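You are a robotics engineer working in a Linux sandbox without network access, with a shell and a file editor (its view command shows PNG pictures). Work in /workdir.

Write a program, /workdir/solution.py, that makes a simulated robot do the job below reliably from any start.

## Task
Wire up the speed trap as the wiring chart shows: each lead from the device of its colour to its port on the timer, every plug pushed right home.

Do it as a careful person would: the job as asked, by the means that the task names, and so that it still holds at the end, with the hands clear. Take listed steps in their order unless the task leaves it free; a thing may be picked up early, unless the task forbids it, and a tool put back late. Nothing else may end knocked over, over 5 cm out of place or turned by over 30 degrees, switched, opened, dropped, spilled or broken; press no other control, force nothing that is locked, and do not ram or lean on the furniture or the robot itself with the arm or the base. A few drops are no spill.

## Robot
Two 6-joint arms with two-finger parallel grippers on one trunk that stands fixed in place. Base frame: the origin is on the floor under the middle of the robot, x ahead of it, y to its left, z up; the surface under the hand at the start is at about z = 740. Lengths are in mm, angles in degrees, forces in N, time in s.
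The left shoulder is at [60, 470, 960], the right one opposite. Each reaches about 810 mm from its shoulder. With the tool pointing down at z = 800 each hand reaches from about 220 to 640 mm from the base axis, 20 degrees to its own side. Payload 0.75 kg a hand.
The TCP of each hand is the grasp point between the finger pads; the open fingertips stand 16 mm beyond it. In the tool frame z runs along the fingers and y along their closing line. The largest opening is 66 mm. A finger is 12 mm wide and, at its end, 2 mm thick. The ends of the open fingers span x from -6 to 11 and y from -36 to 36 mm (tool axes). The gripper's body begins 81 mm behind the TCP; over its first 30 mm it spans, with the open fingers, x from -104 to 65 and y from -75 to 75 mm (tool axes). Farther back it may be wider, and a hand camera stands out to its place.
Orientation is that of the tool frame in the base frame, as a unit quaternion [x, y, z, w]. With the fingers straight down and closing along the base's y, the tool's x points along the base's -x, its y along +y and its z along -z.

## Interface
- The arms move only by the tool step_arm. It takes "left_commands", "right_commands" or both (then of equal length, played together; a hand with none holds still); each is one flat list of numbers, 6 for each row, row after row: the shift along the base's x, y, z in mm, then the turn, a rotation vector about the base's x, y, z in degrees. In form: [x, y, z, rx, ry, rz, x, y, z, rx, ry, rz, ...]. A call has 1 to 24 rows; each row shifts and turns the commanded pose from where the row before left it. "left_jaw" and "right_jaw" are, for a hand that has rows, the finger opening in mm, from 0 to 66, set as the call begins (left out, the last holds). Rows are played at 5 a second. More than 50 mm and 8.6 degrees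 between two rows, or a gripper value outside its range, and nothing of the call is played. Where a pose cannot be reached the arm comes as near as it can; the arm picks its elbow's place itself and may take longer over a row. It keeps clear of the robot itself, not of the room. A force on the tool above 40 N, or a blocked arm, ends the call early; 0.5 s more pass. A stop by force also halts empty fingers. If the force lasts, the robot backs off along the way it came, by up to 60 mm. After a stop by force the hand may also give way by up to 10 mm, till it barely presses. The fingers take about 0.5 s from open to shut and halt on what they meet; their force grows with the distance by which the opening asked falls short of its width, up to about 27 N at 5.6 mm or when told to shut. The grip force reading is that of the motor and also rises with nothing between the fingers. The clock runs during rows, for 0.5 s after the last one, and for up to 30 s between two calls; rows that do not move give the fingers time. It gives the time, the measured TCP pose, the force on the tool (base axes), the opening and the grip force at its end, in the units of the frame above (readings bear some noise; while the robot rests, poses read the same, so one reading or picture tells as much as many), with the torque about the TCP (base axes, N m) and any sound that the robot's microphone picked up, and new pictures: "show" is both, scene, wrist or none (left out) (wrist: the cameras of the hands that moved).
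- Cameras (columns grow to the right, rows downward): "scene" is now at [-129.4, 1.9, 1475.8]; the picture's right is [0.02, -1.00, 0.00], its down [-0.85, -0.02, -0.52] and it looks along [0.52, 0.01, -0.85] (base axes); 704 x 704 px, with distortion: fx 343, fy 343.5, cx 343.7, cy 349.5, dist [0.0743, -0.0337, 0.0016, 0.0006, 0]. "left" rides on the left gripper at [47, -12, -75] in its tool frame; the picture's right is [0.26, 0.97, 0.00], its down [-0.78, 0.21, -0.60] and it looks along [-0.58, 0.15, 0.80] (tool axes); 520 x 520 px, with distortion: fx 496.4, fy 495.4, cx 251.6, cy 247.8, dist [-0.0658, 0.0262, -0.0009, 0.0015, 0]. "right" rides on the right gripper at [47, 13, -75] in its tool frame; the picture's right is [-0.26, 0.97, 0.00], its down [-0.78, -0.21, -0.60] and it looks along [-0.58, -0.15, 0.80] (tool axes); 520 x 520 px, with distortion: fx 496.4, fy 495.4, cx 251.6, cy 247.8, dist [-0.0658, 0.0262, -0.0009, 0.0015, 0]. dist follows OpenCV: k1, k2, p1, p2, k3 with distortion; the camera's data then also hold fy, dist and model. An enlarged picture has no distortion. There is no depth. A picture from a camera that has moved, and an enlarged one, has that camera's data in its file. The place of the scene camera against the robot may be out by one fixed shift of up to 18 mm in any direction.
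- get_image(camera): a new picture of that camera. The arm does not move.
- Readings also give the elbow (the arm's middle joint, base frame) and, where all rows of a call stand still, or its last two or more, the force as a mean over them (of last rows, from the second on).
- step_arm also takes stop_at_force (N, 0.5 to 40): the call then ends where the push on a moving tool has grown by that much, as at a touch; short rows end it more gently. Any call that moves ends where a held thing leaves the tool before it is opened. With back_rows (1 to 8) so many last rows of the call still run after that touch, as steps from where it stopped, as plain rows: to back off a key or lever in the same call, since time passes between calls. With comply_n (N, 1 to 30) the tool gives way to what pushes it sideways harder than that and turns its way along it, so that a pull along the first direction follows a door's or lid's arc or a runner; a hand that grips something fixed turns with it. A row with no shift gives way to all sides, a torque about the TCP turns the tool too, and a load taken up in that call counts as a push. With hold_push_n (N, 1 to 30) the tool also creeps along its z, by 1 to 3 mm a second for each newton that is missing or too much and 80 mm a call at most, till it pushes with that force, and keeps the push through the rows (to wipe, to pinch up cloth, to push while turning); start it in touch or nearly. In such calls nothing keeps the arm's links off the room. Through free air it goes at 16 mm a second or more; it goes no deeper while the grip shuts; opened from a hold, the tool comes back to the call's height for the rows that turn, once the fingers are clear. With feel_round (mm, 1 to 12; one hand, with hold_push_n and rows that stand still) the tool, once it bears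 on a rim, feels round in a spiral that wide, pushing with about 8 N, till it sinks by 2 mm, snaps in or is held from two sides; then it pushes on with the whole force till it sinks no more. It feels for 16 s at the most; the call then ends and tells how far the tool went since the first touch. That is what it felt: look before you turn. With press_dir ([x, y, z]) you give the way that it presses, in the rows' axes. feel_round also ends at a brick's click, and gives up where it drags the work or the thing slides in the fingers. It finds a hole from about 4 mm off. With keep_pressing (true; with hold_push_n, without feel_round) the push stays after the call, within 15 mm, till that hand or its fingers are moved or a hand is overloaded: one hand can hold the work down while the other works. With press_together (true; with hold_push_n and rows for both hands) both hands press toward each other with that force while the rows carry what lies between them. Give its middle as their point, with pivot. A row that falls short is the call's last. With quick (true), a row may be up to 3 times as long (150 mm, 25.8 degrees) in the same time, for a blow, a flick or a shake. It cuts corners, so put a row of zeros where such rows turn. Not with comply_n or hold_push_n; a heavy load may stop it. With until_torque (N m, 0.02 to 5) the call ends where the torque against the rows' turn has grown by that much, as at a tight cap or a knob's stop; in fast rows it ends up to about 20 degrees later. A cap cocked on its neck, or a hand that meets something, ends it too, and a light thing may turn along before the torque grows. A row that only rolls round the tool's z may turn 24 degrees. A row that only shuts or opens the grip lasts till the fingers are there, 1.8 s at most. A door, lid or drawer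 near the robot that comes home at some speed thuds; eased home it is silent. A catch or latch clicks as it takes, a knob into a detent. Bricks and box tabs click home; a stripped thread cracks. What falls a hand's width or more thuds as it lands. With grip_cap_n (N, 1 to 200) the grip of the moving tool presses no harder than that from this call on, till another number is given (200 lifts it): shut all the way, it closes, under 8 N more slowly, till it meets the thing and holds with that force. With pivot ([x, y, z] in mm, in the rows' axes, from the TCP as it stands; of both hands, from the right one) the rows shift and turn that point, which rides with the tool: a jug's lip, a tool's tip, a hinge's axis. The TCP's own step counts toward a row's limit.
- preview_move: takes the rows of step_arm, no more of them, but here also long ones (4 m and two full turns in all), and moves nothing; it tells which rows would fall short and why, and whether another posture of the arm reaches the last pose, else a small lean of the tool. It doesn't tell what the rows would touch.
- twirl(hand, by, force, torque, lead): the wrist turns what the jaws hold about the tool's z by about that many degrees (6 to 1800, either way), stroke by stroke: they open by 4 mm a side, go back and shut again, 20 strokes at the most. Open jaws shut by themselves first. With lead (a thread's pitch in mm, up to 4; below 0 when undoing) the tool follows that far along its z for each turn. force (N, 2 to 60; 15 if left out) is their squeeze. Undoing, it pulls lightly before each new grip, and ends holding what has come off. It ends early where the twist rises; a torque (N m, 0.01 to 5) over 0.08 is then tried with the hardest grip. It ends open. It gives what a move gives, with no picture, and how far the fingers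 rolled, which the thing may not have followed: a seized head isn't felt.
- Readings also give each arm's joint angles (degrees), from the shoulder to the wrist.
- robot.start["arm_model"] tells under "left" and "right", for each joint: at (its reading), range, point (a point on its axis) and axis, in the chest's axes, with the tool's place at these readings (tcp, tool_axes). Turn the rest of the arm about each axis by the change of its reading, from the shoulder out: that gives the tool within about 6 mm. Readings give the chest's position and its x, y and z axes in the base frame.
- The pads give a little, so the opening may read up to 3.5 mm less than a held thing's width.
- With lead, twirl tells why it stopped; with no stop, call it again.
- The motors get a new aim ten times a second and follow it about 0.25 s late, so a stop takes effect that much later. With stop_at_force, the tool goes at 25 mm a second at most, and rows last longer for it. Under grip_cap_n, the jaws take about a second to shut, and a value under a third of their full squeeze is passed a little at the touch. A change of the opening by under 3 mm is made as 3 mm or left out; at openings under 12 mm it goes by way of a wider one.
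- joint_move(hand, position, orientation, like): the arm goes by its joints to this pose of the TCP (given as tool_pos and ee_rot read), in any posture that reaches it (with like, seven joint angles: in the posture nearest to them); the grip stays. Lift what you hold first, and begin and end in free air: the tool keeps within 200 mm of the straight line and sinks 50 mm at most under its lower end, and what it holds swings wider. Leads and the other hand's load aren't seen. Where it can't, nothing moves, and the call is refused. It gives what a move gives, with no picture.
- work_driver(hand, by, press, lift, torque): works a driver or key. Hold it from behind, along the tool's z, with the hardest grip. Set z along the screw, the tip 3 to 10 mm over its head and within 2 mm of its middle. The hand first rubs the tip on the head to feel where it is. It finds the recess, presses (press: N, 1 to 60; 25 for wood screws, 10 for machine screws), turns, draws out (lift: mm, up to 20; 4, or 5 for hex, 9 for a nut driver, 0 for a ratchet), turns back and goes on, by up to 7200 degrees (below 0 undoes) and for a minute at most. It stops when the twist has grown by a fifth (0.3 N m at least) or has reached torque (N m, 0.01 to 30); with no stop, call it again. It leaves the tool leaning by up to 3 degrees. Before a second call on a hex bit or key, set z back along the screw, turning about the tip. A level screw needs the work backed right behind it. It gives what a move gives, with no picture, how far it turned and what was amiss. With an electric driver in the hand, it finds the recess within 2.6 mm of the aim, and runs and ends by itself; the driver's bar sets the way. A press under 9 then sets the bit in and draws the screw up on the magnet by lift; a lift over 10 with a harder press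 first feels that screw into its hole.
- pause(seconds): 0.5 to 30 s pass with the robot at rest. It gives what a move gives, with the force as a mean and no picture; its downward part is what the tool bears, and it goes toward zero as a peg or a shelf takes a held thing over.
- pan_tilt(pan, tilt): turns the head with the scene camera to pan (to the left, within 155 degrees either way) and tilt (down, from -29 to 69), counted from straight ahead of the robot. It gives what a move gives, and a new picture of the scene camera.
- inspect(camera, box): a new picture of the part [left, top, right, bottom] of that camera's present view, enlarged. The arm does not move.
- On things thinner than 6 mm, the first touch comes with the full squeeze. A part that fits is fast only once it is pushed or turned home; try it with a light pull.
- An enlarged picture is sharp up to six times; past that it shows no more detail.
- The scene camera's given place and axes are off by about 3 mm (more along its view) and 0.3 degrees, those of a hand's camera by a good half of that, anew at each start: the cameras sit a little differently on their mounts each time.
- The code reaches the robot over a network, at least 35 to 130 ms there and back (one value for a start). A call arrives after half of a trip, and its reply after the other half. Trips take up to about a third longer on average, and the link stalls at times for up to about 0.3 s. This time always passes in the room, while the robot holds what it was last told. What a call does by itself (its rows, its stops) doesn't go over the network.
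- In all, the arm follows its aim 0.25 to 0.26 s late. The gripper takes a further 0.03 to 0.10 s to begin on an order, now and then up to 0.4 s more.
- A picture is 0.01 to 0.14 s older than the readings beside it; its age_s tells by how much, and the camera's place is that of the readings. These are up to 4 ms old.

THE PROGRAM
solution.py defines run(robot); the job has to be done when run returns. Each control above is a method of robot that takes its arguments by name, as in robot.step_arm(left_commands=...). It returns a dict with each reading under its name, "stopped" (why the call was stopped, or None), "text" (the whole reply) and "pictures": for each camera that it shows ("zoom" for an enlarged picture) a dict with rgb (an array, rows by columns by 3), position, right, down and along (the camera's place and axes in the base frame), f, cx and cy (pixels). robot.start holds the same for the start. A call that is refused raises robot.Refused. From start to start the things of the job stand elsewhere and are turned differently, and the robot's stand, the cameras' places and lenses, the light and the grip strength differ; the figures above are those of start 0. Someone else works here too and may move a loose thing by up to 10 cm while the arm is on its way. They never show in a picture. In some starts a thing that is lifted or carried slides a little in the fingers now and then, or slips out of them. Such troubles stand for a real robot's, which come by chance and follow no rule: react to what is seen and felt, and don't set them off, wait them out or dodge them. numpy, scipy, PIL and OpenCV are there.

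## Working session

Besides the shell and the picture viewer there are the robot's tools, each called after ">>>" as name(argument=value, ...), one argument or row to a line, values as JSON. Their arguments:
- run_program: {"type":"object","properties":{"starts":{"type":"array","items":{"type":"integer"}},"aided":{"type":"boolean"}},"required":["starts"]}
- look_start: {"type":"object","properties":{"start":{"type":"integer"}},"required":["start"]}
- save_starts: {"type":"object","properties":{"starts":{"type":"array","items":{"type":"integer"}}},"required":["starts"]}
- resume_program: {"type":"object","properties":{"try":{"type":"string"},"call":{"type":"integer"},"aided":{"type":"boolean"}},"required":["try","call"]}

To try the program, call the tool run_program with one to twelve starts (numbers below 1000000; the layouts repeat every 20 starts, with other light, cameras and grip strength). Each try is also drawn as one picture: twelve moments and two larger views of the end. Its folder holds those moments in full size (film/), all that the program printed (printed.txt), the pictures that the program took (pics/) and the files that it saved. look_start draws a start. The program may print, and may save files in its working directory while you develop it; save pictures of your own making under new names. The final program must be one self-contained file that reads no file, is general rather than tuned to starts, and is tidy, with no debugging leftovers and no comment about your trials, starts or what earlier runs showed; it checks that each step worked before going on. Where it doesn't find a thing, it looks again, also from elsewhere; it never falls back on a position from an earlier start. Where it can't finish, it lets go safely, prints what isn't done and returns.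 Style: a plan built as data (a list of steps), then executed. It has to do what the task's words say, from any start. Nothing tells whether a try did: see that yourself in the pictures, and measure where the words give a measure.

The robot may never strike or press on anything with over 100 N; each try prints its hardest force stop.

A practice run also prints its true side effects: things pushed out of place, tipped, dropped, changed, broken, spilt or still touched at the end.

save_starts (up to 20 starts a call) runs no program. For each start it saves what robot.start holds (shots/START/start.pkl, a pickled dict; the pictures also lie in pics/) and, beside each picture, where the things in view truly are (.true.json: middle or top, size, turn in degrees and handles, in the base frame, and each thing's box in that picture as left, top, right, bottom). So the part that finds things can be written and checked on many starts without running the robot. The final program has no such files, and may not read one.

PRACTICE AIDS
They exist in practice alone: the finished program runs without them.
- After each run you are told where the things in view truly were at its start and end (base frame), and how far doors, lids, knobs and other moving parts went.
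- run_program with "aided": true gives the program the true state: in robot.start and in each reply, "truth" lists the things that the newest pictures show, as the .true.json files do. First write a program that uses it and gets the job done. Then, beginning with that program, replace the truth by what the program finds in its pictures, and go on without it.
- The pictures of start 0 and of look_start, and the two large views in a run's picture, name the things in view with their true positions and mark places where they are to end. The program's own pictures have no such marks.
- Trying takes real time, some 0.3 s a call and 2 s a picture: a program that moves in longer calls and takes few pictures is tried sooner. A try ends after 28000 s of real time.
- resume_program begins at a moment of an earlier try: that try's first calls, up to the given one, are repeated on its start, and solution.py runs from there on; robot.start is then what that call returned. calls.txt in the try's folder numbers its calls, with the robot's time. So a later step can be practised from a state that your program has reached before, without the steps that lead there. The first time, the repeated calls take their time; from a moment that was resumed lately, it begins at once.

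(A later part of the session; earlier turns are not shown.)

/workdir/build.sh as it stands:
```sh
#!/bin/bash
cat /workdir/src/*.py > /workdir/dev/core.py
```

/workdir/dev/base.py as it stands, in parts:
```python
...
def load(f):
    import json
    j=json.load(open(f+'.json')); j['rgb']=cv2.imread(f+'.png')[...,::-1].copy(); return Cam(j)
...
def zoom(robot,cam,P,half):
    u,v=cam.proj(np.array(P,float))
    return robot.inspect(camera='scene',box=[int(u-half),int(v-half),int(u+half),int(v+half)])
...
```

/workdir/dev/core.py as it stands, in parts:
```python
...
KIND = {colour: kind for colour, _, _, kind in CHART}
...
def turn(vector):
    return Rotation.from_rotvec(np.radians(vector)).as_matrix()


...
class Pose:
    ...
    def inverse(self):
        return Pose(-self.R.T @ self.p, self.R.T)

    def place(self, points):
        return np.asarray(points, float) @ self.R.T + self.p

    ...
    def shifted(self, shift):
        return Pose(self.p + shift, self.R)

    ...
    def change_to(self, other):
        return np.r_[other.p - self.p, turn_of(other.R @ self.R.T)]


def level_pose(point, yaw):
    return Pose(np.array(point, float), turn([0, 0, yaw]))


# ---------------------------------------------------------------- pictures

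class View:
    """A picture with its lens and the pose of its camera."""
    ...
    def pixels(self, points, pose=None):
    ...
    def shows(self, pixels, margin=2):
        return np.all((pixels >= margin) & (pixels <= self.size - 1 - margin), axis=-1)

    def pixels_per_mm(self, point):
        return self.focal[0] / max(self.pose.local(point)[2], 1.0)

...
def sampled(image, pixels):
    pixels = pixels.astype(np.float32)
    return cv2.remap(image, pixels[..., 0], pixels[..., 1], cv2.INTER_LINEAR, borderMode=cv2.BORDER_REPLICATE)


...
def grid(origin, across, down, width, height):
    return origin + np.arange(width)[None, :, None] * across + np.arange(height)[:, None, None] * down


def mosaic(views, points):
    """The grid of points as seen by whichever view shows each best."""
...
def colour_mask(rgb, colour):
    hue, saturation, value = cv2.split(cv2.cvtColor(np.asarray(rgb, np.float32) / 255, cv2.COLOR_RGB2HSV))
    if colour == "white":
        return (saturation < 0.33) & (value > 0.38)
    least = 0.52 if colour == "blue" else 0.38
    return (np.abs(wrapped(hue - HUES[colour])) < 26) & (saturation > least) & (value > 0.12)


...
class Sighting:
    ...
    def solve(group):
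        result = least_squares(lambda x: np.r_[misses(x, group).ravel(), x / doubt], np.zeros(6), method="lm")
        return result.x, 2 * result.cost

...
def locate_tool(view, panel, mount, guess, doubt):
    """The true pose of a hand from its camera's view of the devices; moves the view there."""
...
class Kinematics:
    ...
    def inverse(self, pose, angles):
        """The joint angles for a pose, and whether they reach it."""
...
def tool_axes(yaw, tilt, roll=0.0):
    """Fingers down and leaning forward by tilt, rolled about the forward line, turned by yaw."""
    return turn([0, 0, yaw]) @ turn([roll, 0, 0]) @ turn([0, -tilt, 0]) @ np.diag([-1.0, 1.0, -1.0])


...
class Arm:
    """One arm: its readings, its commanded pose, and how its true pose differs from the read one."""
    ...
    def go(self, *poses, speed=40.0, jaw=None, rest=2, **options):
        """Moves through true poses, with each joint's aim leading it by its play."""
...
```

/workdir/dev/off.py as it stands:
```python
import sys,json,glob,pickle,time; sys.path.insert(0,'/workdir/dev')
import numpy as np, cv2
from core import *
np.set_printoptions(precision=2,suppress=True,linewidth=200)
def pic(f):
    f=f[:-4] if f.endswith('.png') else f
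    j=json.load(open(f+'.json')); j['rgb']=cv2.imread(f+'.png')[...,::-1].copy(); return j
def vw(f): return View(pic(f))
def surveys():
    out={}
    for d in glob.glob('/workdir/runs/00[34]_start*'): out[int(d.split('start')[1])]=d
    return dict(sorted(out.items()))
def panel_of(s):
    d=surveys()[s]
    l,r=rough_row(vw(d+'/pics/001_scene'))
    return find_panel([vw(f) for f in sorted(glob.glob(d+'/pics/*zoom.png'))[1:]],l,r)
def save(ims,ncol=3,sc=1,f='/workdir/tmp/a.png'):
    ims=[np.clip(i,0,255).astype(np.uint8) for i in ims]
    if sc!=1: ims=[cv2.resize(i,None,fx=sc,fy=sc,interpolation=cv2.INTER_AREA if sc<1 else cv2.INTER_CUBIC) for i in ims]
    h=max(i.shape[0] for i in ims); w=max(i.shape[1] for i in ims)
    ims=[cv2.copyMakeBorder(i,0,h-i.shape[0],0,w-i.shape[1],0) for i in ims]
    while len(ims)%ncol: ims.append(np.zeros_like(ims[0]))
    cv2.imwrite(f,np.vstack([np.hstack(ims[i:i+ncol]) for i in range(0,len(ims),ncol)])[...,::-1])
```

>>> run_program(
  starts=[0],
)

```text
start 0: the program ran to its end; ended at 61 s after 49 calls; force stops 0; side effects: none; picture: runs/014_start0/film.png
truly, at the start (base frame, mm): white lead middle [321.0, 124.0, 745.0]; white plug middle [414.0, 198.0, 746.0], turned -61.0 degrees; white plug middle [436.0, 158.0, 746.0], turned -65.0 degrees; green lead middle [317.0, -17.0, 742.0]; green plug middle [439.0, -21.0, 746.0], turned -103.0 degrees; green plug middle [428.0, -66.0, 746.0], turned -103.0 degrees; yellow lead middle [302.0, 276.0, 742.0]; yellow plug middle [417.0, 313.0, 746.0], turned -83.0 degrees; yellow plug middle [423.0, 268.0, 746.0], turned -83.0 degrees; blue lead middle [301.0, -201.0, 742.0]; blue plug middle [400.0, -135.0, 746.0], turned -68.0 degrees; blue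 plug middle [418.0, -178.0, 746.0], turned -68.0 degrees; red lead middle [314.0, 78.0, 742.0]; red plug middle [436.0, 86.0, 746.0], turned -97.0 degrees; red plug middle [430.0, 40.0, 746.0], turned -98.0 degrees
truly, at the end (base frame, mm): white lead middle [321.0, 124.0, 745.0]; white plug middle [414.0, 198.0, 746.0], turned -61.0 degrees; white plug middle [436.0, 158.0, 746.0], turned -65.0 degrees; green lead middle [317.0, -17.0, 742.0]; green plug middle [439.0, -21.0, 746.0], turned -103.0 degrees; green plug middle [428.0, -66.0, 746.0], turned -103.0 degrees; yellow lead middle [302.0, 276.0, 742.0]; yellow plug middle [417.0, 313.0, 746.0], turned -83.0 degrees; yellow plug middle [423.0, 268.0, 746.0], turned -83.0 degrees; blue lead middle [301.0, -201.0, 742.0]; blue plug middle [400.0, -135.0, 746.0], turned -68.0 degrees; blue plug middle [418.0, -178.0, 746.0], turned -68.0 degrees; red lead middle [314.0, 78.0, 742.0]; red plug middle [436.0, 86.0, 746.0], turned -97.0 degrees; red plug middle [430.0, 40.0, 746.0], turned -98.0 degrees
 4.9 -2.1 -0.2  0.2 -0.2  0.3] dq [ 0.02  0.01 -0.06  0.18  0.34  0.35] qlag [-0.    0.85 -1.27 -0.38  0.53  0.46]
rz.13 dp [0.4 0.2 0.2] lag [ 4.5 -2.3 -0.4  0.2 -0.1  0.3] dq [ 0.   -0.01 -0.   -0.19 -0.02  0.28] qlag [ 0.    0.88 -1.29 -0.2   0.6   0.32]
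rz.13 dp [0.1 0.  0. ] lag [ 4.4 -2.3 -0.4  0.2 -0.1  0.4] dq [-0.01  0.02 -0.03  0.    0.02 -0.01] qlag [ 0.02  0.87 -1.29 -0.22  0.62  0.47]
rz.13 dp [0.5 0.1 0.1] lag [ 3.9 -2.4 -0.5  0.2 -0.1  0.5] dq [-0.02  0.03 -0.05 -0.1  -0.01  0.18] qlag [ 0.06  0.86 -1.27 -0.14  0.68  0.44]
rz.13 dp [-0.1  0.1 -0.4] lag [ 4.  -2.5 -0.1  0.1 -0.2  0.3] dq [ 0.    0.13 -0.14  0.09  0.24  0.12] qlag [ 0.07  0.75 -1.15 -0.25  0.49  0.46]
rz.13 dp [0.2 0.3 0.1] lag [ 3.8 -2.8 -0.2  0.  -0.2  0.3] dq [-0.    0.03 -0.06 -0.11  0.12  0.18] qlag [ 0.08  0.74 -1.12 -0.15  0.41  0.42]
rz.13 dp [0.4 0.3 0. ] lag [ 3.4 -3.1 -0.2  0.1  0.1  0. ] dq [ 0.02  0.01  0.02 -0.29 -0.04  0.7 ] qlag [ 0.07  0.75 -1.17  0.12  0.5  -0.14]
rz.13 dp [0.1 0.  0. ] lag [ 3.3 -3.1 -0.2  0.1  0.1  0.2] dq [ 0.    0.02 -0.02 -0.03  0.01  0.06] qlag [ 0.08  0.75 -1.18  0.14  0.54 -0.06]
rz.13 dp [0.1 0.  0.1] lag [ 3.2 -3.1 -0.3  0.1  0.2  0.1] dq [ 0.   -0.01 -0.   -0.05 -0.01  0.18] qlag [ 0.08  0.77 -1.2   0.17  0.6  -0.1 ]
rz.13 dp [ 0.   0.  -0.1] lag [ 3.2 -3.1 -0.2  0.1  0.2  0.3] dq [ 0.01  0.01  0.01 -0.03 -0.01 -0.04] qlag [ 0.09  0.78 -1.24  0.19  0.66  0.09]
wig dp [0.1 0.  0. ] lag [ 3.1 -3.1 -0.2  0.1  0.2  0.3] dq [-0.01  0.01 -0.01 -0.   -0.   -0.  ] qlag [ 0.11  0.78 -1.24  0.16  0.7   0.11]
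wig dp [ 0.  -0.1  0. ] lag [ 3.1 -3.  -0.2  0.1  0.2  0.3] dq [ 0.01  0.01 -0.01  0.   -0.    0.  ] qlag [ 0.09  0.76 -1.22  0.19  0.67  0.09]
wig dp [0. 0. 0.] lag [ 3.1 -3.  -0.2  0.1  0.2  0.3] dq [0. 0. 0. 0. 0. 0.] qlag [ 0.1   0.77 -1.23  0.16  0.7   0.11]
wig dp [0. 0. 0.] lag [ 3.1 -3.  -0.2  0.1  0.2  0.3] dq [0. 0. 0. 0. 0. 0.] qlag [ 0.09  0.76 -1.22  0.19  0.67  0.09]
wig dp [0. 0. 0.] lag [ 3.1 -3.  -0.2  0.   0.2  0.3] dq [ 0.01  0.01 -0.01 -0.03  0.03  0.01] qlag [ 0.08  0.76 -1.22  0.19  0.67  0.1 ]
wig dp [ 0.  -0.1  0. ] lag [ 3.1 -2.9 -0.2 -0.   0.2  0.3] dq [ 0.01  0.02 -0.03  0.01  0.03  0.  ] qlag [ 0.06  0.74 -1.18  0.21  0.61  0.08]
wig dp [0.1 0.  0. ] lag [ 3.  -2.9 -0.2  0.   0.2  0.3] dq [-0.01  0.01 -0.01 -0.   -0.   -0.  ] qlag [ 0.08  0.74 -1.18  0.19  0.64  0.1 ]
wig dp [ 0.   0.  -0.1] lag [ 3.  -2.9 -0.1 -0.   0.2  0.3] dq [-0.    0.01  0.   -0.   -0.01  0.  ] qlag [ 0.07  0.71 -1.16  0.21  0.62  0.08]
```

```bash
cd /workdir && cat runs/014_start*/printed.txt | sed 's/  */ /g'
```

```text
rx.04 dp [ 1. 2.2 -1.2] lag [ 1. -1.6 -2.6 0.8 0.4 0.2] dq [ 0.01 0.17 0.13 -1.24 -0.05 0.98] qlag [ 0.36 0.93 -0.95 -0.53 0.98 0.69]
rx.04 dp [-2.2 2.1 -1.9] lag [ 3.2 -3.7 -0.7 0.5 -0.1 0.1] dq [ 0.38 0.3 -0.11 -1.05 1.18 0.91] qlag [ 0.37 0.92 -1.29 -0.46 0.76 0.59]
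rx.04 dp [-0.5 0. -0.5] lag [ 3.7 -3.7 -0.2 0.2 0.2 0.2] dq [ 0.56 0.29 -0.26 -1.46 0.82 1.23] qlag [ 0.19 0.94 -1.49 0.07 0.91 0.12]
rx.04 dp [ 0. -0.7 -0.1] lag [ 3.7 -3. -0.1 0.4 0.1 -0.1] dq [ 0.44 0.42 -0.63 -0.76 1.11 0.97] qlag [ 0.13 0.83 -1.32 -0.05 0.77 -0.14]
rx.13 dp [ 0.1 -0.1 0. ] lag [ 3.6 -2.9 -0.1 0.5 0.1 -0.1] dq [ 0.01 0.03 -0.05 0. 0.05 0. ] qlag [ 0.17 0.85 -1.33 -0.17 0.85 -0.05]
rx.13 dp [ 0.3 0.6 -0.1] lag [ 3.3 -3.5 0. 0.3 -0. 0.1] dq [-0.02 0.11 -0.17 -0.09 0.33 -0.27] qlag [ 0.25 0.78 -1.22 -0.2 0.65 0.31]
rx.13 dp [-0.2 0. 0.2] lag [ 3.5 -3.5 -0.2 0.4 -0. 0.1] dq [ 0.05 -0.04 0.04 -0.09 0.02 0.16] qlag [ 0.25 0.86 -1.32 -0.22 0.76 0.25]
rx.13 dp [ 0.1 -0.1 0. ] lag [ 3.4 -3.4 -0.2 0.5 -0. 0.1] dq [ 0. 0.01 -0.02 -0. -0.01 0. ] qlag [ 0.3 0.89 -1.36 -0.33 0.9 0.34]
rx.13 dp [0. 0.3 0.2] lag [ 3.4 -3.7 -0.4 0.1 0.2 0. ] dq [ 0.24 0.08 -0.11 -0.73 0.4 0.7 ] qlag [ 0.12 0.85 -1.32 0.28 0.63 -0.27]
rx.13 dp [ 0.2 0. -0.1] lag [ 3.2 -3.7 -0.3 0.2 0.2 0. ] dq [-0.02 0.06 -0.09 0.05 0.08 -0.13] qlag [ 0.19 0.83 -1.29 0.12 0.68 -0.05]
rx.13 dp [ 0.1 -0.1 0.1] lag [ 3.1 -3.6 -0.4 0.3 0.2 0. ] dq [ 0.01 0. -0.02 -0.01 0.01 0.01] qlag [ 0.23 0.87 -1.33 0.02 0.8 0.03]
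rx.13 dp [ 0.1 -0.1 0.1] lag [ 3. -3.5 -0.5 0.5 0.2 0. ] dq [ 0. 0.01 -0.04 0.01 0.03 -0. ] qlag [ 0.28 0.91 -1.35 -0.1 0.91 0.12]
rx.13 dp [0.6 0.1 0. ] lag [ 2.4 -3.6 -0.5 0.6 0.2 0. ] dq [-0.06 0.05 -0.06 -0.03 -0.02 -0.02] qlag [ 0.38 0.9 -1.35 -0.18 1.06 0.23]
rx.13 dp [-1. 0.7 -0.5] lag [ 3.4 -4.3 0. 0.3 -0.1 -0.1] dq [ 0.09 0.1 -0.1 -0.02 0.53 0.06] qlag [ 0.35 0.84 -1.31 -0.27 0.66 0.26]
rx.13 dp [ 0.2 -0.1 0.1] lag [ 3.2 -4.2 -0.1 0.4 -0.1 -0.1] dq [ 0. 0.02 -0.06 -0. 0.05 -0. ] qlag [ 0.4 0.86 -1.32 -0.38 0.75 0.35]
rx.13 dp [-0.2 -0.6 0.4] lag [ 3.4 -3.6 -0.5 0.1 0.1 0.3] dq [ 0.28 0.01 -0.03 -0.59 0.15 0.2 ] qlag [ 0.17 0.9 -1.35 0.1 0.73 0.23]
ry.13 dp [-0.2 -0.1 -0.3] lag [ 3.6 -3.5 -0.2 0.1 0.1 0.3] dq [-0.02 0.06 -0.06 0.19 0.07 -0.18] qlag [ 0.15 0.88 -1.38 0.1 0.76 0.21]
ry.13 dp [ 0.1 -0.1 0.1] lag [ 3.5 -3.4 -0.3 0.1 0.2 0.3] dq [ 0. -0. -0.02 -0. 0. -0. ] qlag [ 0.1 0.91 -1.45 0.28 0.88 0.01]
ry.13 dp [ 0.3 -0.3 -0.2] lag [ 3.2 -3.1 -0.1 0.1 0.2 0.3] dq [-0. 0.12 -0.16 0.09 0.11 -0.04] qlag [ 0.07 0.82 -1.38 0.38 0.88 -0.15]
ry.13 dp [-0.5 -0.5 0.3] lag [ 3.7 -2.6 -0.4 0.3 0.1 0.1] dq [ 0.01 -0.02 -0.11 0.38 0.19 -0.14] qlag [ 0.02 0.87 -1.35 0.19 0.8 -0.22]
ry.13 dp [ 0. -0.1 0.1] lag [ 3.7 -2.5 -0.5 0.3 0.3 0.1] dq [ 0.01 0. -0.03 0.01 0.03 -0. ] qlag [-0.04 0.9 -1.41 0.36 0.88 -0.41]
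ry.13 dp [0.1 0. 0. ] lag [ 3.6 -2.5 -0.5 0.3 0.4 0.1] dq [-0. 0.02 -0.04 -0. 0.05 -0. ] qlag [-0.07 0.92 -1.46 0.54 0.95 -0.61]
ry.13 dp [-0.9 -0.9 -0.4] lag [ 4.5 -1.6 -0.1 0.2 0. 0.3] dq [-0.02 0.15 -0.3 0.82 0.41 -0.9 ] qlag [-0.1 0.8 -1.25 -0.1 0.66 0.1 ]
ry.13 dp [ 0.2 -0.1 0. ] lag [ 4.3 -1.5 -0.1 0.2 0.2 0.3] dq [-0.01 0.02 -0.03 -0. -0.01 -0. ] qlag [-0.13 0.81 -1.31 0.09 0.78 -0.09]
ry.13 dp [ 0.1 -0.1 0.1] lag [ 4.2 -1.4 -0.2 0.2 0.3 0.3] dq [ 0. 0.01 -0.04 0.01 0.03 -0. ] qlag [-0.17 0.84 -1.36 0.26 0.87 -0.28]
ry.13 dp [0.2 0. 0.1] lag [ 4. -1.4 -0.3 0.2 0.4 0.3] dq [-0.01 0. -0.02 -0.01 -0. -0.01] qlag [-0.2 0.87 -1.42 0.44 0.99 -0.46]
ry.13 dp [-0.6 -0.3 -0.3] lag [ 4.6 -1.1 0. 0.3 -0.1 0.5] dq [-0.13 0.12 -0.28 0.87 0.4 -1.02] qlag [-0.11 0.78 -1.23 -0.24 0.7 0.36]
ry.13 dp [0.3 0.8 0. ] lag [ 4.3 -1.9 0. 0.2 -0. 0.4] dq [-0.13 0.01 -0.03 0.08 0.09 -0.14] qlag [-0.02 0.81 -1.29 -0.15 0.73 0.32]
rz.13 dp [ 0.1 -0.1 0.1] lag [ 4.2 -1.8 -0.1 0.3 -0. 0.6] dq [-0. -0.01 0. -0. -0.04 -0.05] qlag [-0.01 0.84 -1.32 -0.16 0.82 0.51]
rz.13 dp [0.1 0. 0.1] lag [ 4.1 -1.8 -0.2 0.3 -0. 0.8] dq [-0. 0.01 -0.04 0. 0.05 -0.01] qlag [ 0. 0.84 -1.3 -0.18 0.82 0.66]
rz.13 dp [-0.8 0.3 0. ] lag [ 4.9 -2.1 -0.2 0.2 -0.2 0.3] dq [ 0.02 0.01 -0.06 0.18 0.34 0.35] qlag [-0. 0.85 -1.27 -0.38 0.53 0.46]
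rz.13 dp [0.4 0.2 0.2] lag [ 4.5 -2.3 -0.4 0.2 -0.1 0.3] dq [ 0. -0.01 -0. -0.19 -0.02 0.28] qlag [ 0. 0.88 -1.29 -0.2 0.6 0.32]
rz.13 dp [0.1 0. 0. ] lag [ 4.4 -2.3 -0.4 0.2 -0.1 0.4] dq [-0.01 0.02 -0.03 0. 0.02 -0.01] qlag [ 0.02 0.87 -1.29 -0.22 0.62 0.47]
rz.13 dp [0.5 0.1 0.1] lag [ 3.9 -2.4 -0.5 0.2 -0.1 0.5] dq [-0.02 0.03 -0.05 -0.1 -0.01 0.18] qlag [ 0.06 0.86 -1.27 -0.14 0.68 0.44]
rz.13 dp [-0.1 0.1 -0.4] lag [ 4. -2.5 -0.1 0.1 -0.2 0.3] dq [ 0. 0.13 -0.14 0.09 0.24 0.12] qlag [ 0.07 0.75 -1.15 -0.25 0.49 0.46]
rz.13 dp [0.2 0.3 0.1] lag [ 3.8 -2.8 -0.2 0. -0.2 0.3] dq [-0. 0.03 -0.06 -0.11 0.12 0.18] qlag [ 0.08 0.74 -1.12 -0.15 0.41 0.42]
rz.13 dp [0.4 0.3 0. ] lag [ 3.4 -3.1 -0.2 0.1 0.1 0. ] dq [ 0.02 0.01 0.02 -0.29 -0.04 0.7 ] qlag [ 0.07 0.75 -1.17 0.12 0.5 -0.14]
rz.13 dp [0.1 0. 0. ] lag [ 3.3 -3.1 -0.2 0.1 0.1 0.2] dq [ 0. 0.02 -0.02 -0.03 0.01 0.06] qlag [ 0.08 0.75 -1.18 0.14 0.54 -0.06]
rz.13 dp [0.1 0. 0.1] lag [ 3.2 -3.1 -0.3 0.1 0.2 0.1] dq [ 0. -0.01 -0. -0.05 -0.01 0.18] qlag [ 0.08 0.77 -1.2 0.17 0.6 -0.1 ]
rz.13 dp [ 0. 0. -0.1] lag [ 3.2 -3.1 -0.2 0.1 0.2 0.3] dq [ 0.01 0.01 0.01 -0.03 -0.01 -0.04] qlag [ 0.09 0.78 -1.24 0.19 0.66 0.09]
wig dp [0.1 0. 0. ] lag [ 3.1 -3.1 -0.2 0.1 0.2 0.3] dq [-0.01 0.01 -0.01 -0. -0. -0. ] qlag [ 0.11 0.78 -1.24 0.16 0.7 0.11]
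wig dp [ 0. -0.1 0. ] lag [ 3.1 -3. -0.2 0.1 0.2 0.3] dq [ 0.01 0.01 -0.01 0. -0. 0. ] qlag [ 0.09 0.76 -1.22 0.19 0.67 0.09]
wig dp [0. 0. 0.] lag [ 3.1 -3. -0.2 0.1 0.2 0.3] dq [0. 0. 0. 0. 0. 0.] qlag [ 0.1 0.77 -1.23 0.16 0.7 0.11]
wig dp [0. 0. 0.] lag [ 3.1 -3. -0.2 0.1 0.2 0.3] dq [0. 0. 0. 0. 0. 0.] qlag [ 0.09 0.76 -1.22 0.19 0.67 0.09]
wig dp [0. 0. 0.] lag [ 3.1 -3. -0.2 0. 0.2 0.3] dq [ 0.01 0.01 -0.01 -0.03 0.03 0.01] qlag [ 0.08 0.76 -1.22 0.19 0.67 0.1 ]
wig dp [ 0. -0.1 0. ] lag [ 3.1 -2.9 -0.2 -0. 0.2 0.3] dq [ 0.01 0.02 -0.03 0.01 0.03 0. ] qlag [ 0.06 0.74 -1.18 0.21 0.61 0.08]
wig dp [0.1 0. 0. ] lag [ 3. -2.9 -0.2 0. 0.2 0.3] dq [-0.01 0.01 -0.01 -0. -0. -0. ] qlag [ 0.08 0.74 -1.18 0.19 0.64 0.1 ]
wig dp [ 0. 0. -0.1] lag [ 3. -2.9 -0.1 -0. 0.2 0.3] dq [-0. 0.01 0. -0. -0.01 0. ] qlag [ 0.07 0.71 -1.16 0.21 0.62 0.08]
```

```bash
cd /workdir
cat > tmp/t4.py <<'E'
import sys; sys.path.insert(0,'dev')
from off import *
P=pickle.load(open('tmp/panels.pkl','rb'))
ims=[]
for s in map(int,sys.argv[1:]):
    d=surveys()[s]; pn=P[s]
    vs=[vw(f) for f in sorted(glob.glob(d+'/pics/*zoom.png'))[1:]]
    pts=grid(pn.frame.place([10,380,6]),-pn.left/2,-pn.inward/2,1400,440)
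    ims.append(mosaic(vs,pts)[0])
save(ims,1)
E
python3 tmp/t4.py 4 16 7
```

```text
(no output)
```

View /workdir/tmp/a.png

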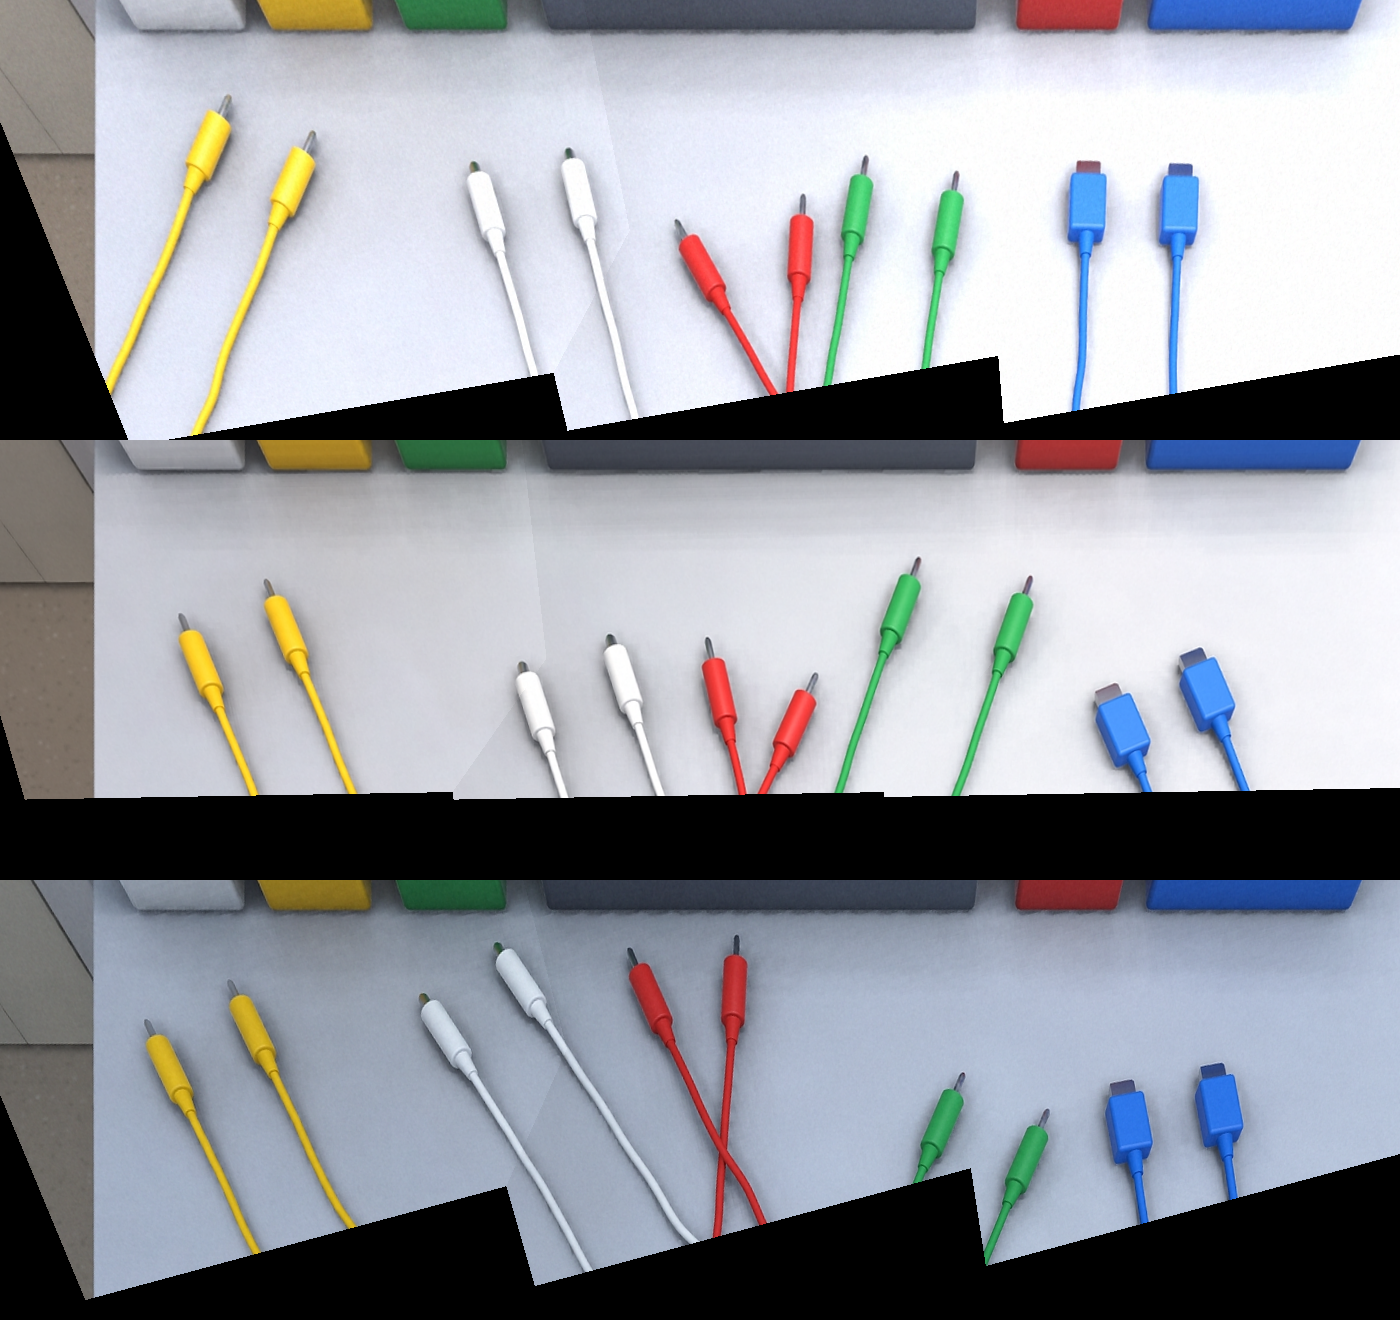

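```bash
cd /workdir && cat > solution.py <<'E'
import sys; sys.path.insert(0,'/workdir/dev')
from off import *
def run(robot):
    pn=pickle.load(open('/workdir/tmp/panels.pkl','rb'))[0]
    log=[]
    for side,plugs in (('left',[(423,268,7),(436,158,25)]),('right',[(400,-135,22)])):
      A=Arm(robot,side); first=True
      for x,y,yaw in plugs:
        P=np.array([x+14,y,pn.table+6])
        for dy,tilt in ((0,15),(-A.sign*80,30),(-A.sign*40,10)):
            R=tool_axes(yaw+dy,tilt)
            T=Pose(P-R@[-25,0,70],R)
            if first:
                A.go(T.shifted([0,0,40]),jaw=66,speed=30)
                r=robot.get_image(camera=side); v=View(r['pictures'][side])
                pose,g=locate_tool(v,pn,A.mount,A.pose,np.array([10,10,10,4,4,4.])); A.error=A.read.change_to(pose); print(len(g),A.error); first=False
            A.go(T,jaw=66,speed=20)
            v=View(robot.get_image(camera=side)['pictures'][side]); v.pose=A.pose@A.mount
            u=v.pixels(P); h=40*v.pixels_per_mm(P)
            z=robot.inspect(camera=side,box=[int(u[0]-h),int(u[1]-h),int(u[0]+h),int(u[1]+h)])['pictures']['zoom']
            log.append((side,P,yaw,A.read,A.pose,z))
      A.go(Pose(np.array([300,A.sign*400,950.]),tool_axes(0,15)))
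    pickle.dump(log,open('log.pkl','wb'))
E
```

```text
(no output)
```

>>> run_program(
  starts=[0],
)

```text
start 0: the program ran to its end; ended at 41 s after 33 calls; force stops 0; side effects: none; picture: runs/015_start0/film.png
truly, at the start (base frame, mm): white lead middle [321.0, 124.0, 745.0]; white plug middle [414.0, 198.0, 746.0], turned -61.0 degrees; white plug middle [436.0, 158.0, 746.0], turned -65.0 degrees; green lead middle [317.0, -17.0, 742.0]; green plug middle [439.0, -21.0, 746.0], turned -103.0 degrees; green plug middle [428.0, -66.0, 746.0], turned -103.0 degrees; yellow lead middle [302.0, 276.0, 742.0]; yellow plug middle [417.0, 313.0, 746.0], turned -83.0 degrees; yellow plug middle [423.0, 268.0, 746.0], turned -83.0 degrees; blue lead middle [301.0, -201.0, 742.0]; blue plug middle [400.0, -135.0, 746.0], turned -68.0 degrees; blue plug middle [418.0, -178.0, 746.0], turned -68.0 degrees; red lead middle [314.0, 78.0, 742.0]; red plug middle [436.0, 86.0, 746.0], turned -97.0 degrees; red plug middle [430.0, 40.0, 746.0], turned -98.0 degrees
truly, at the end (base frame, mm): white lead middle [321.0, 124.0, 745.0]; white plug middle [414.0, 198.0, 746.0], turned -61.0 degrees; white plug middle [436.0, 158.0, 746.0], turned -65.0 degrees; green lead middle [317.0, -17.0, 742.0]; green plug middle [439.0, -21.0, 746.0], turned -103.0 degrees; green plug middle [428.0, -66.0, 746.0], turned -103.0 degrees; yellow lead middle [302.0, 276.0, 742.0]; yellow plug middle [417.0, 313.0, 746.0], turned -83.0 degrees; yellow plug middle [423.0, 268.0, 746.0], turned -83.0 degrees; blue lead middle [301.0, -201.0, 742.0]; blue plug middle [400.0, -135.0, 746.0], turned -68.0 degrees; blue plug middle [418.0, -178.0, 746.0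], turned -68.0 degrees; red lead middle [314.0, 78.0, 742.0]; red plug middle [436.0, 86.0, 746.0], turned -97.0 degrees; red plug middle [430.0, 40.0, 746.0], turned -98.0 degrees; red t-shirt middle [683.0, -399.0, 772.0], its own corners (two of the hem, then the upper outer ends) [[604.0, -404.0, 741.0], [676.0, -394.0, 741.0], [732.0, -497.0, 741.0], [628.0, -322.0, 741.0]], the middle of its top edge [766.0, -421.0, 745.0], 20% lying open
4 [16.93  2.32 -5.04  1.69  1.44 -1.45]
7 [13.32  2.28 -2.86 -0.22 -0.29 -0.84]
```

```bash
cd /workdir && python3 - <<'E'
import sys; sys.path.insert(0,'dev')
from off import *
log=pickle.load(open('runs/015_start0/log.pkl','rb'))
print({k:v for k,v in log[0][-1].items() if k!='rgb'})
save([l[-1]['rgb'] for l in log],3)
E
```

```text
{'position': array([312.5, 241.9, 870.9]), 'right': array([-0.39,  0.92, -0.1 ]), 'down': array([0.53, 0.32, 0.78]), 'along': array([ 0.75,  0.25, -0.61]), 'f': 1033.6, 'cx': 317.1, 'cy': 447.4, 'age_s': 0.042}
```

View /workdir/tmp/a.png

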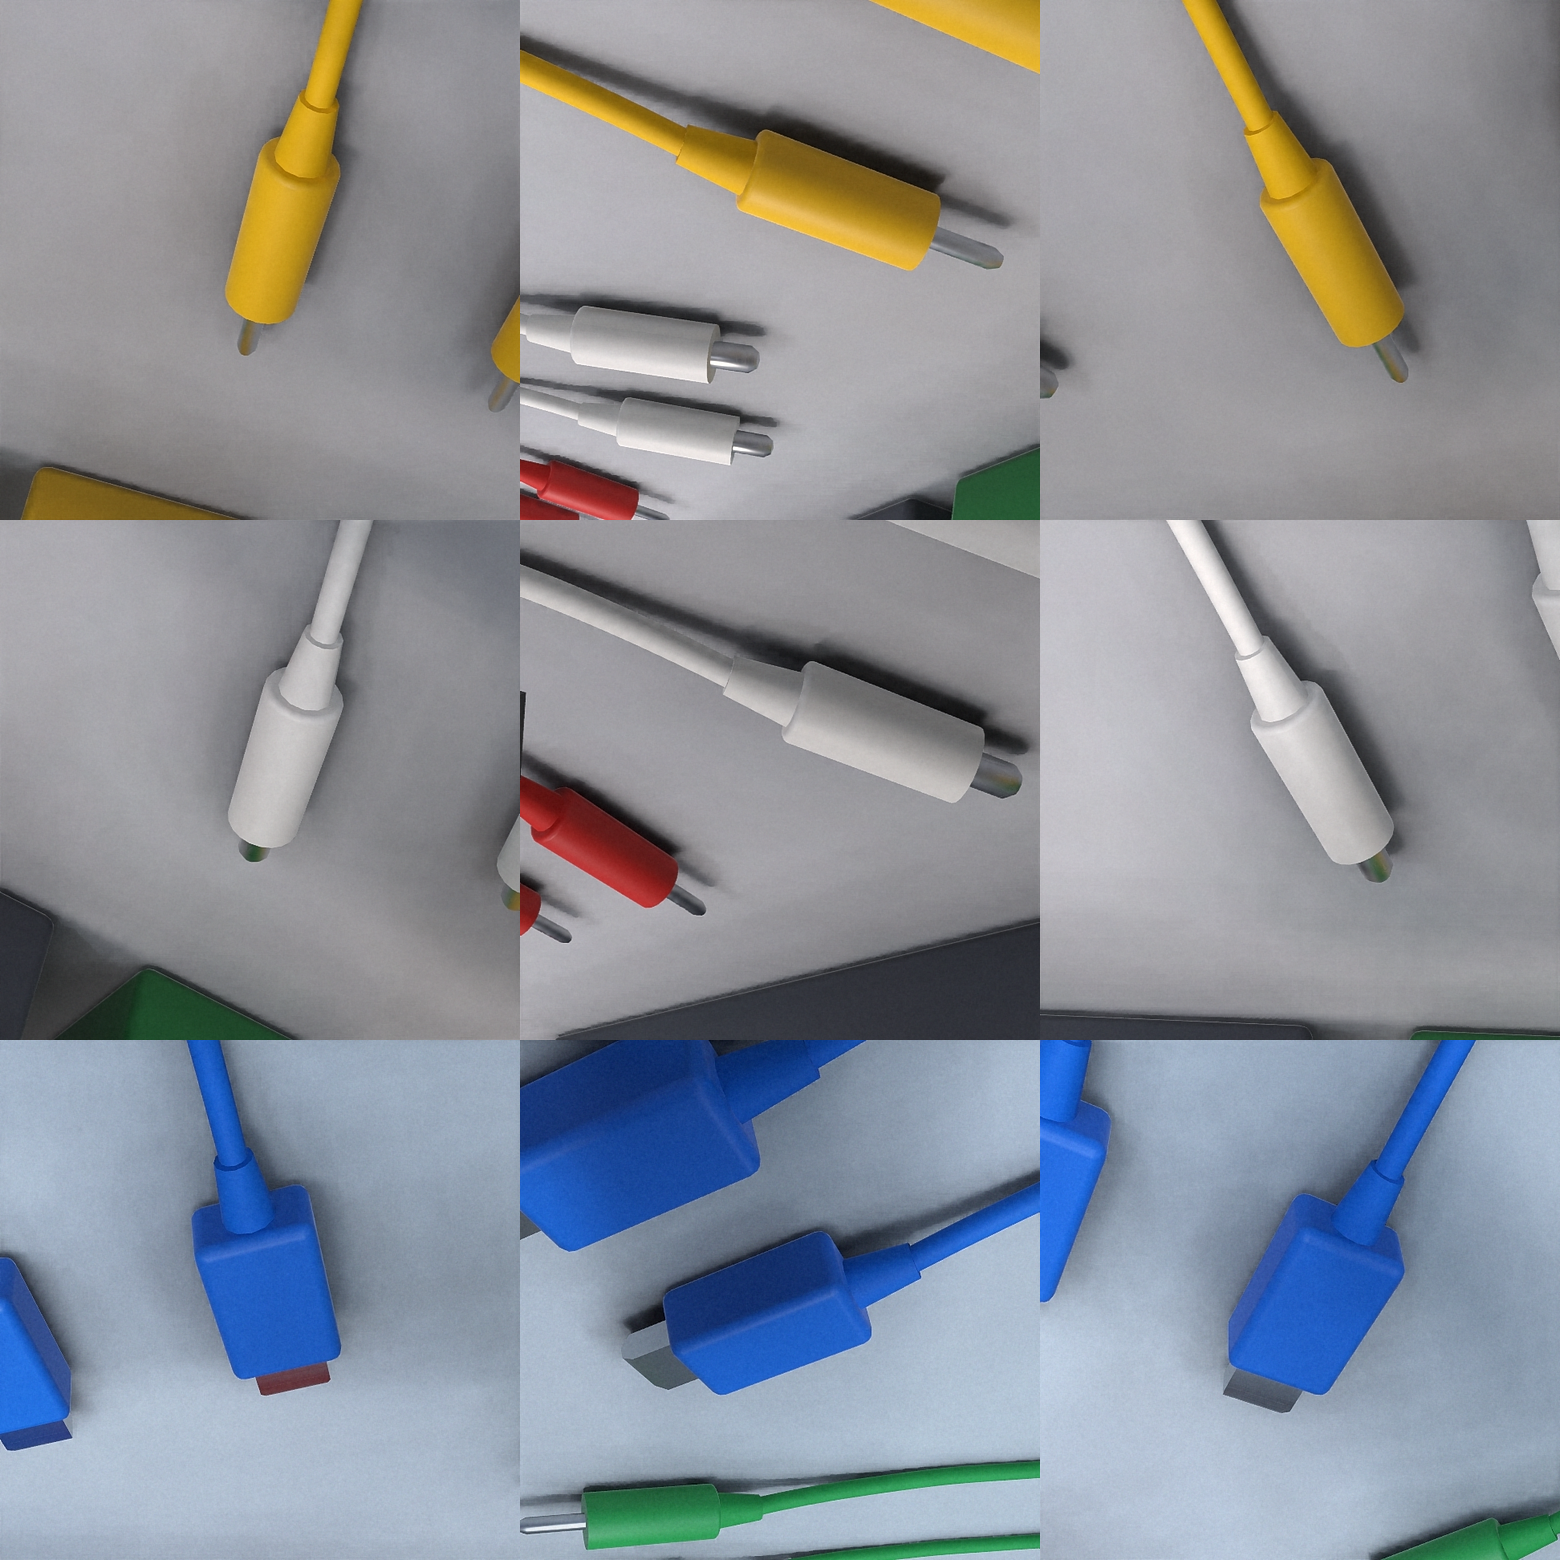

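```bash
cd /workdir && cat > src/e_plug.py <<'E'
# ---------------------------------------------------------------- the plugs

def rounded_part(*profile):
    angles = np.linspace(0, 2 * np.pi, 32, endpoint=False)
    return np.array([(x, radius * math.cos(a), radius * math.sin(a)) for x, radius in profile for a in angles])


def boxy_part(corner, *profile):
    angles = np.radians([a + quarter for quarter in (0, 90, 180, 270) for a in (1, 30, 60, 89)])
    cos, sin = np.cos(angles), np.sin(angles)
    return np.array([(x, np.sign(c) * (width - corner) + corner * c, np.sign(s) * (height - corner) + corner * s)
                     for x, width, height in profile for c, s in zip(cos, sin)])


# A plug is its relief, its body and its pin. Its x runs along the pin from the body's front.
RELIEF = rounded_part((-38, 2.8), (-28, 4.2))
ROUND_BODY = rounded_part((-28, 5.0), (-27.7, 5.7), (-27, 6.0), (0, 6.0))
SHAPES = {
    "jack": (RELIEF, ROUND_BODY, rounded_part((0, 1.75), (11.5, 1.75), (14, 1.0))),
    "barrel": (RELIEF, ROUND_BODY, rounded_part((0, 2.75), (7.5, 2.75), (10, 1.6))),
    "flat": (RELIEF, boxy_part(1.4, (-28, 7.8, 4.8), (-26.8, 9, 6), (-1.2, 9, 6), (0, 7.8, 4.8)),
             boxy_part(0.05, (0, 6, 2.25), (6.5, 6, 2.25), (9, 5, 1.3))),
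}
PIN = {kind: parts[2][:, 0].max() for kind, parts in SHAPES.items()}
THICKNESS = {kind: 2 * parts[1][:, 1].max() for kind, parts in SHAPES.items()}
AXIS_HEIGHT = 6.0


class Hull:
    """The outline of a convex part in a view."""

    def __init__(self, view, points):
        pixels = view.pixels(points)
        order = cv2.convexHull(pixels.astype(np.float32), returnPoints=False)[:, 0]
        self.points, self.pixels = points[order], pixels[order]
        sides = np.roll(self.pixels, -1, 0) - self.pixels
        self.lengths = np.linalg.norm(sides, axis=1)
        self.normals = sides[:, ::-1] * [1, -1] / np.maximum(self.lengths, 1e-9)[:, None]

    def clearance(self, pixels):
        return (pixels @ self.normals.T - (self.pixels * self.normals).sum(1)).max(1)

    def samples(self, spacing):
        ends = np.cumsum(self.lengths)
        along = np.arange(spacing / 2, ends[-1], spacing)
        side = np.searchsorted(ends, along)
        share = ((ends[side] - along) / self.lengths[side])[:, None]
        return share * self.points[side] + (1 - share) * np.roll(self.points, -1, 0)[side], self.normals[side]


class Edges:
    """The edges that a view shows near the outline of a plug, measured across that outline in mm."""

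    def __init__(self, view, colour, pose, reach, covers):
        scale = view.pixels_per_mm(pose.p)
        hulls = [Hull(view, pose.place(part)) for part in SHAPES[KIND[colour]]]
        hiding = [Hull(view, cover) for cover in covers]
        found = []
        for part, hull in enumerate(hulls):
            points, normals = hull.samples((1.0, 1.0, 0.5)[part] * scale)
            pixels = view.pixels(points)
            free = view.shows(pixels, reach * scale)
            for other in hulls[:part] + hulls[part + 1:] + hiding:
                free &= other.clearance(pixels) > (1.0 if other in hiding else 0.4) * scale
            found.append((points[free], normals[free], np.full(free.sum(), part)))
        self.points, self.normals, self.parts = (np.concatenate(column) for column in zip(*found))
        pixels = view.pixels(self.points)
        local = pose.local(self.points)
        moved = [view.pixels((pose @ Pose(step[:3], turn(step[3:]))).place(local)) for step in 0.1 * np.eye(6)]
        self.gains = np.stack([((other - pixels) * self.normals).sum(1) for other in moved], 1) / (0.1 * scale)
        self.blur = max(0.16, 0.45 / scale)
        self.step = self.blur / 2
        self.offsets = self.step * np.arange(-math.ceil(reach / self.step) - 5, math.ceil(reach / self.step) + 6)
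        self.strength = np.zeros((len(pixels), len(self.offsets)))
        if len(pixels):
            self.measure(view, colour, pixels, scale)

    def measure(self, view, colour, pixels, scale):
        across = pixels[:, None] + self.normals[:, None] * self.offsets[:, None] * scale
        along = (self.normals[:, ::-1] * [1, -1])[:, None] * 0.25 * scale
        rgb = ndimage.gaussian_filter1d(sum(sampled(view.rgb, across + k * along) for k in (-1, 0, 1)) / 3, 1.2, axis=1)
        rise = np.linalg.norm(np.gradient(rgb, axis=1), axis=-1) / (rgb.mean(-1) + 40)
        crest = rise == ndimage.maximum_filter1d(rise, 3, axis=1)
        self.strength = crest * rise ** 2 / (rise ** 2 + 0.02 ** 2)
        before, after = np.roll(rise, 1, 1), np.roll(rise, -1, 1)
        self.places = self.offsets + crest * self.step * 0.5 * (after - before) / (2 * rise - before - after + 1e-9)
        own = colour_mask(rgb, colour)
        inside, outside = np.roll(own, 4, 1), np.roll(own, -4, 1)
        likely = np.where(inside, np.where(outside & (colour != "white"), 0.5, 1.0), 0.25)
        self.strength *= np.where((self.parts < 2)[:, None], likely, 1.0)

    def scores(self, changes, spread):
        table = ndimage.gaussian_filter1d(self.strength, spread / self.step, axis=1, mode="constant")
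        table = np.minimum(table * 2.5 * spread / self.step, 1.0)
        index = np.rint((changes @ self.gains.T - self.offsets[0]) / self.step).astype(int)
        return table[np.arange(len(table)), np.clip(index, 0, len(self.offsets) - 1)].sum(1)

    def matches(self, change, spread):
        """For each point of the outline, the offset of the edge that goes with it, and its support."""
        if not len(self.points):
            return np.zeros(0), np.zeros(0)
        weights = self.strength * np.exp(-0.5 * ((self.places - (self.gains @ change)[:, None]) / spread) ** 2)
        return (weights * self.places).sum(1) / (weights.sum(1) + 1e-9), weights.max(1)


def fit_plug(views, colour, guess, doubt, covers=()):
    """The plug's pose near a guess, and for each view how well it shows relief, body and pin."""
    doubt = np.asarray(doubt, float)
    draws = np.random.default_rng(0).normal(size=(3000, 6))
    pose, done = guess, np.zeros(6)
    for reach in (min(2.2 * (doubt[:3].max() + 0.25 * doubt[4:].max()) + 1, 9), 2.0, 1.0):
        sets = [Edges(view, colour, pose, reach, covers) for view in views]
        change = np.zeros(6)
        if reach > 2:
            scores = sum(edges.scores(draws * doubt, 0.6) for edges in sets)
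            change = doubt * draws[np.argmax(scores - (draws ** 2).sum(1))]
        for width in (3, 3, 2, 2, 1.4, 1.4, 1, 1)[0 if reach > 1 else 4:]:
            normal, pull = np.diag(doubt ** -2), -done / doubt ** 2
            for edges in sets:
                offsets, support = edges.matches(change, width * edges.blur)
                weighted = edges.gains.T * (support / (support + 0.3) / (3 * edges.blur) ** 2)
                normal, pull = normal + weighted @ edges.gains, pull + weighted @ offsets
            change = np.linalg.solve(normal, pull)
        pose, done = pose @ Pose(change[:3], turn(change[3:])), done + change
    supports = [(edges.matches(change, 1.5 * edges.blur)[1], edges.parts) for edges in sets]
    return pose, np.array([[s[parts == k].sum() / max((parts == k).sum(), 6) for k in range(3)] for s, parts in supports])


E
./build.sh; cat >> dev/off.py <<'E'
def overlay(v,pose,colour,covers=(),sc=1):
    im=np.clip(v.rgb,0,255).astype(np.uint8).copy()
    if sc!=1: im=cv2.resize(im,None,fx=sc,fy=sc,interpolation=cv2.INTER_CUBIC)
    e=Edges(v,colour,pose,1.0,covers)
    for c in covers: cv2.polylines(im,[((Hull(v,c).pixels+.5)*sc-.5).astype(np.int32)],True,(0,255,255),1)
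    for p in v.pixels(e.points): cv2.circle(im,tuple(np.rint(((p+.5)*sc-.5)*16).astype(int)),10,(255,0,255),-1,cv2.LINE_AA,4)
    return im
E
cat > tmp/t5.py <<'E'
import sys; sys.path.insert(0,'dev')
from off import *
log=pickle.load(open('runs/015_start0/log.pkl','rb'))
ims=[]; out=[]
for i,(side,P,yaw,read,pose,z) in enumerate(log):
    v=View(z); v.pose=pose@read.inverse()@v.pose
    col=['yellow','white','blue'][i//3]
    g=level_pose(P,yaw)@Pose(np.array([[12,14,14.5][i//3],0,0]),np.eye(3))
    t=time.time(); p,q=fit_plug([v],col,g,[3,3,.7,.3,1,4]); p,q=fit_plug([v],col,p,[2,2,1,.5,1,2])
    print(g.change_to(p),q,time.time()-t); out.append((v,col,p))
    im=overlay(v,p,col,sc=1.5); c=(v.pixels(p.place([-12,0,0]))*1.5).astype(int); im=cv2.getRectSubPix(im,(520,520),(float(c[0]),float(c[1]))); ims.append(im)
save(ims,3); pickle.dump(out,open('tmp/close.pkl','wb'))
E
python3 tmp/t5.py
```

```text
[-3.62  0.88 -0.93 -0.05  0.48  0.07] [[0.74 0.95 0.77]] 0.05121278762817383
[-5.1   9.42 -1.88  0.09 -0.75 -5.54] [[0.23 0.04 0.28]] 0.05475878715515137
[ 0.75  5.04  0.46 -0.05  0.34  0.48] [[0.76 0.93 0.83]] 0.04306149482727051
[-4.05  0.19 -2.05 -0.24  0.52 -0.78] [[0.68 0.93 0.38]] 0.03278398513793945
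[-3.    3.4  -0.27  0.36 -0.79 -8.79] [[0.19 0.12 0.23]] 0.0428009033203125
[-1.64  2.71 -0.42 -0.39  0.85 -0.59] [[0.74 0.96 0.59]] 0.03675198554992676
[-1.22  1.05 -2.17 -0.44  0.58 -0.34] [[0.71 0.87 0.91]] 0.041848182678222656
[ 2.19  4.25  1.24  0.5  -1.26 -0.66] [[0.82 0.94 0.7 ]] 0.044258832931518555
[-0.45  3.06 -1.74  0.32 -0.38 -0.08] [[0.73 0.89 0.77]] 0.03925180435180664
```

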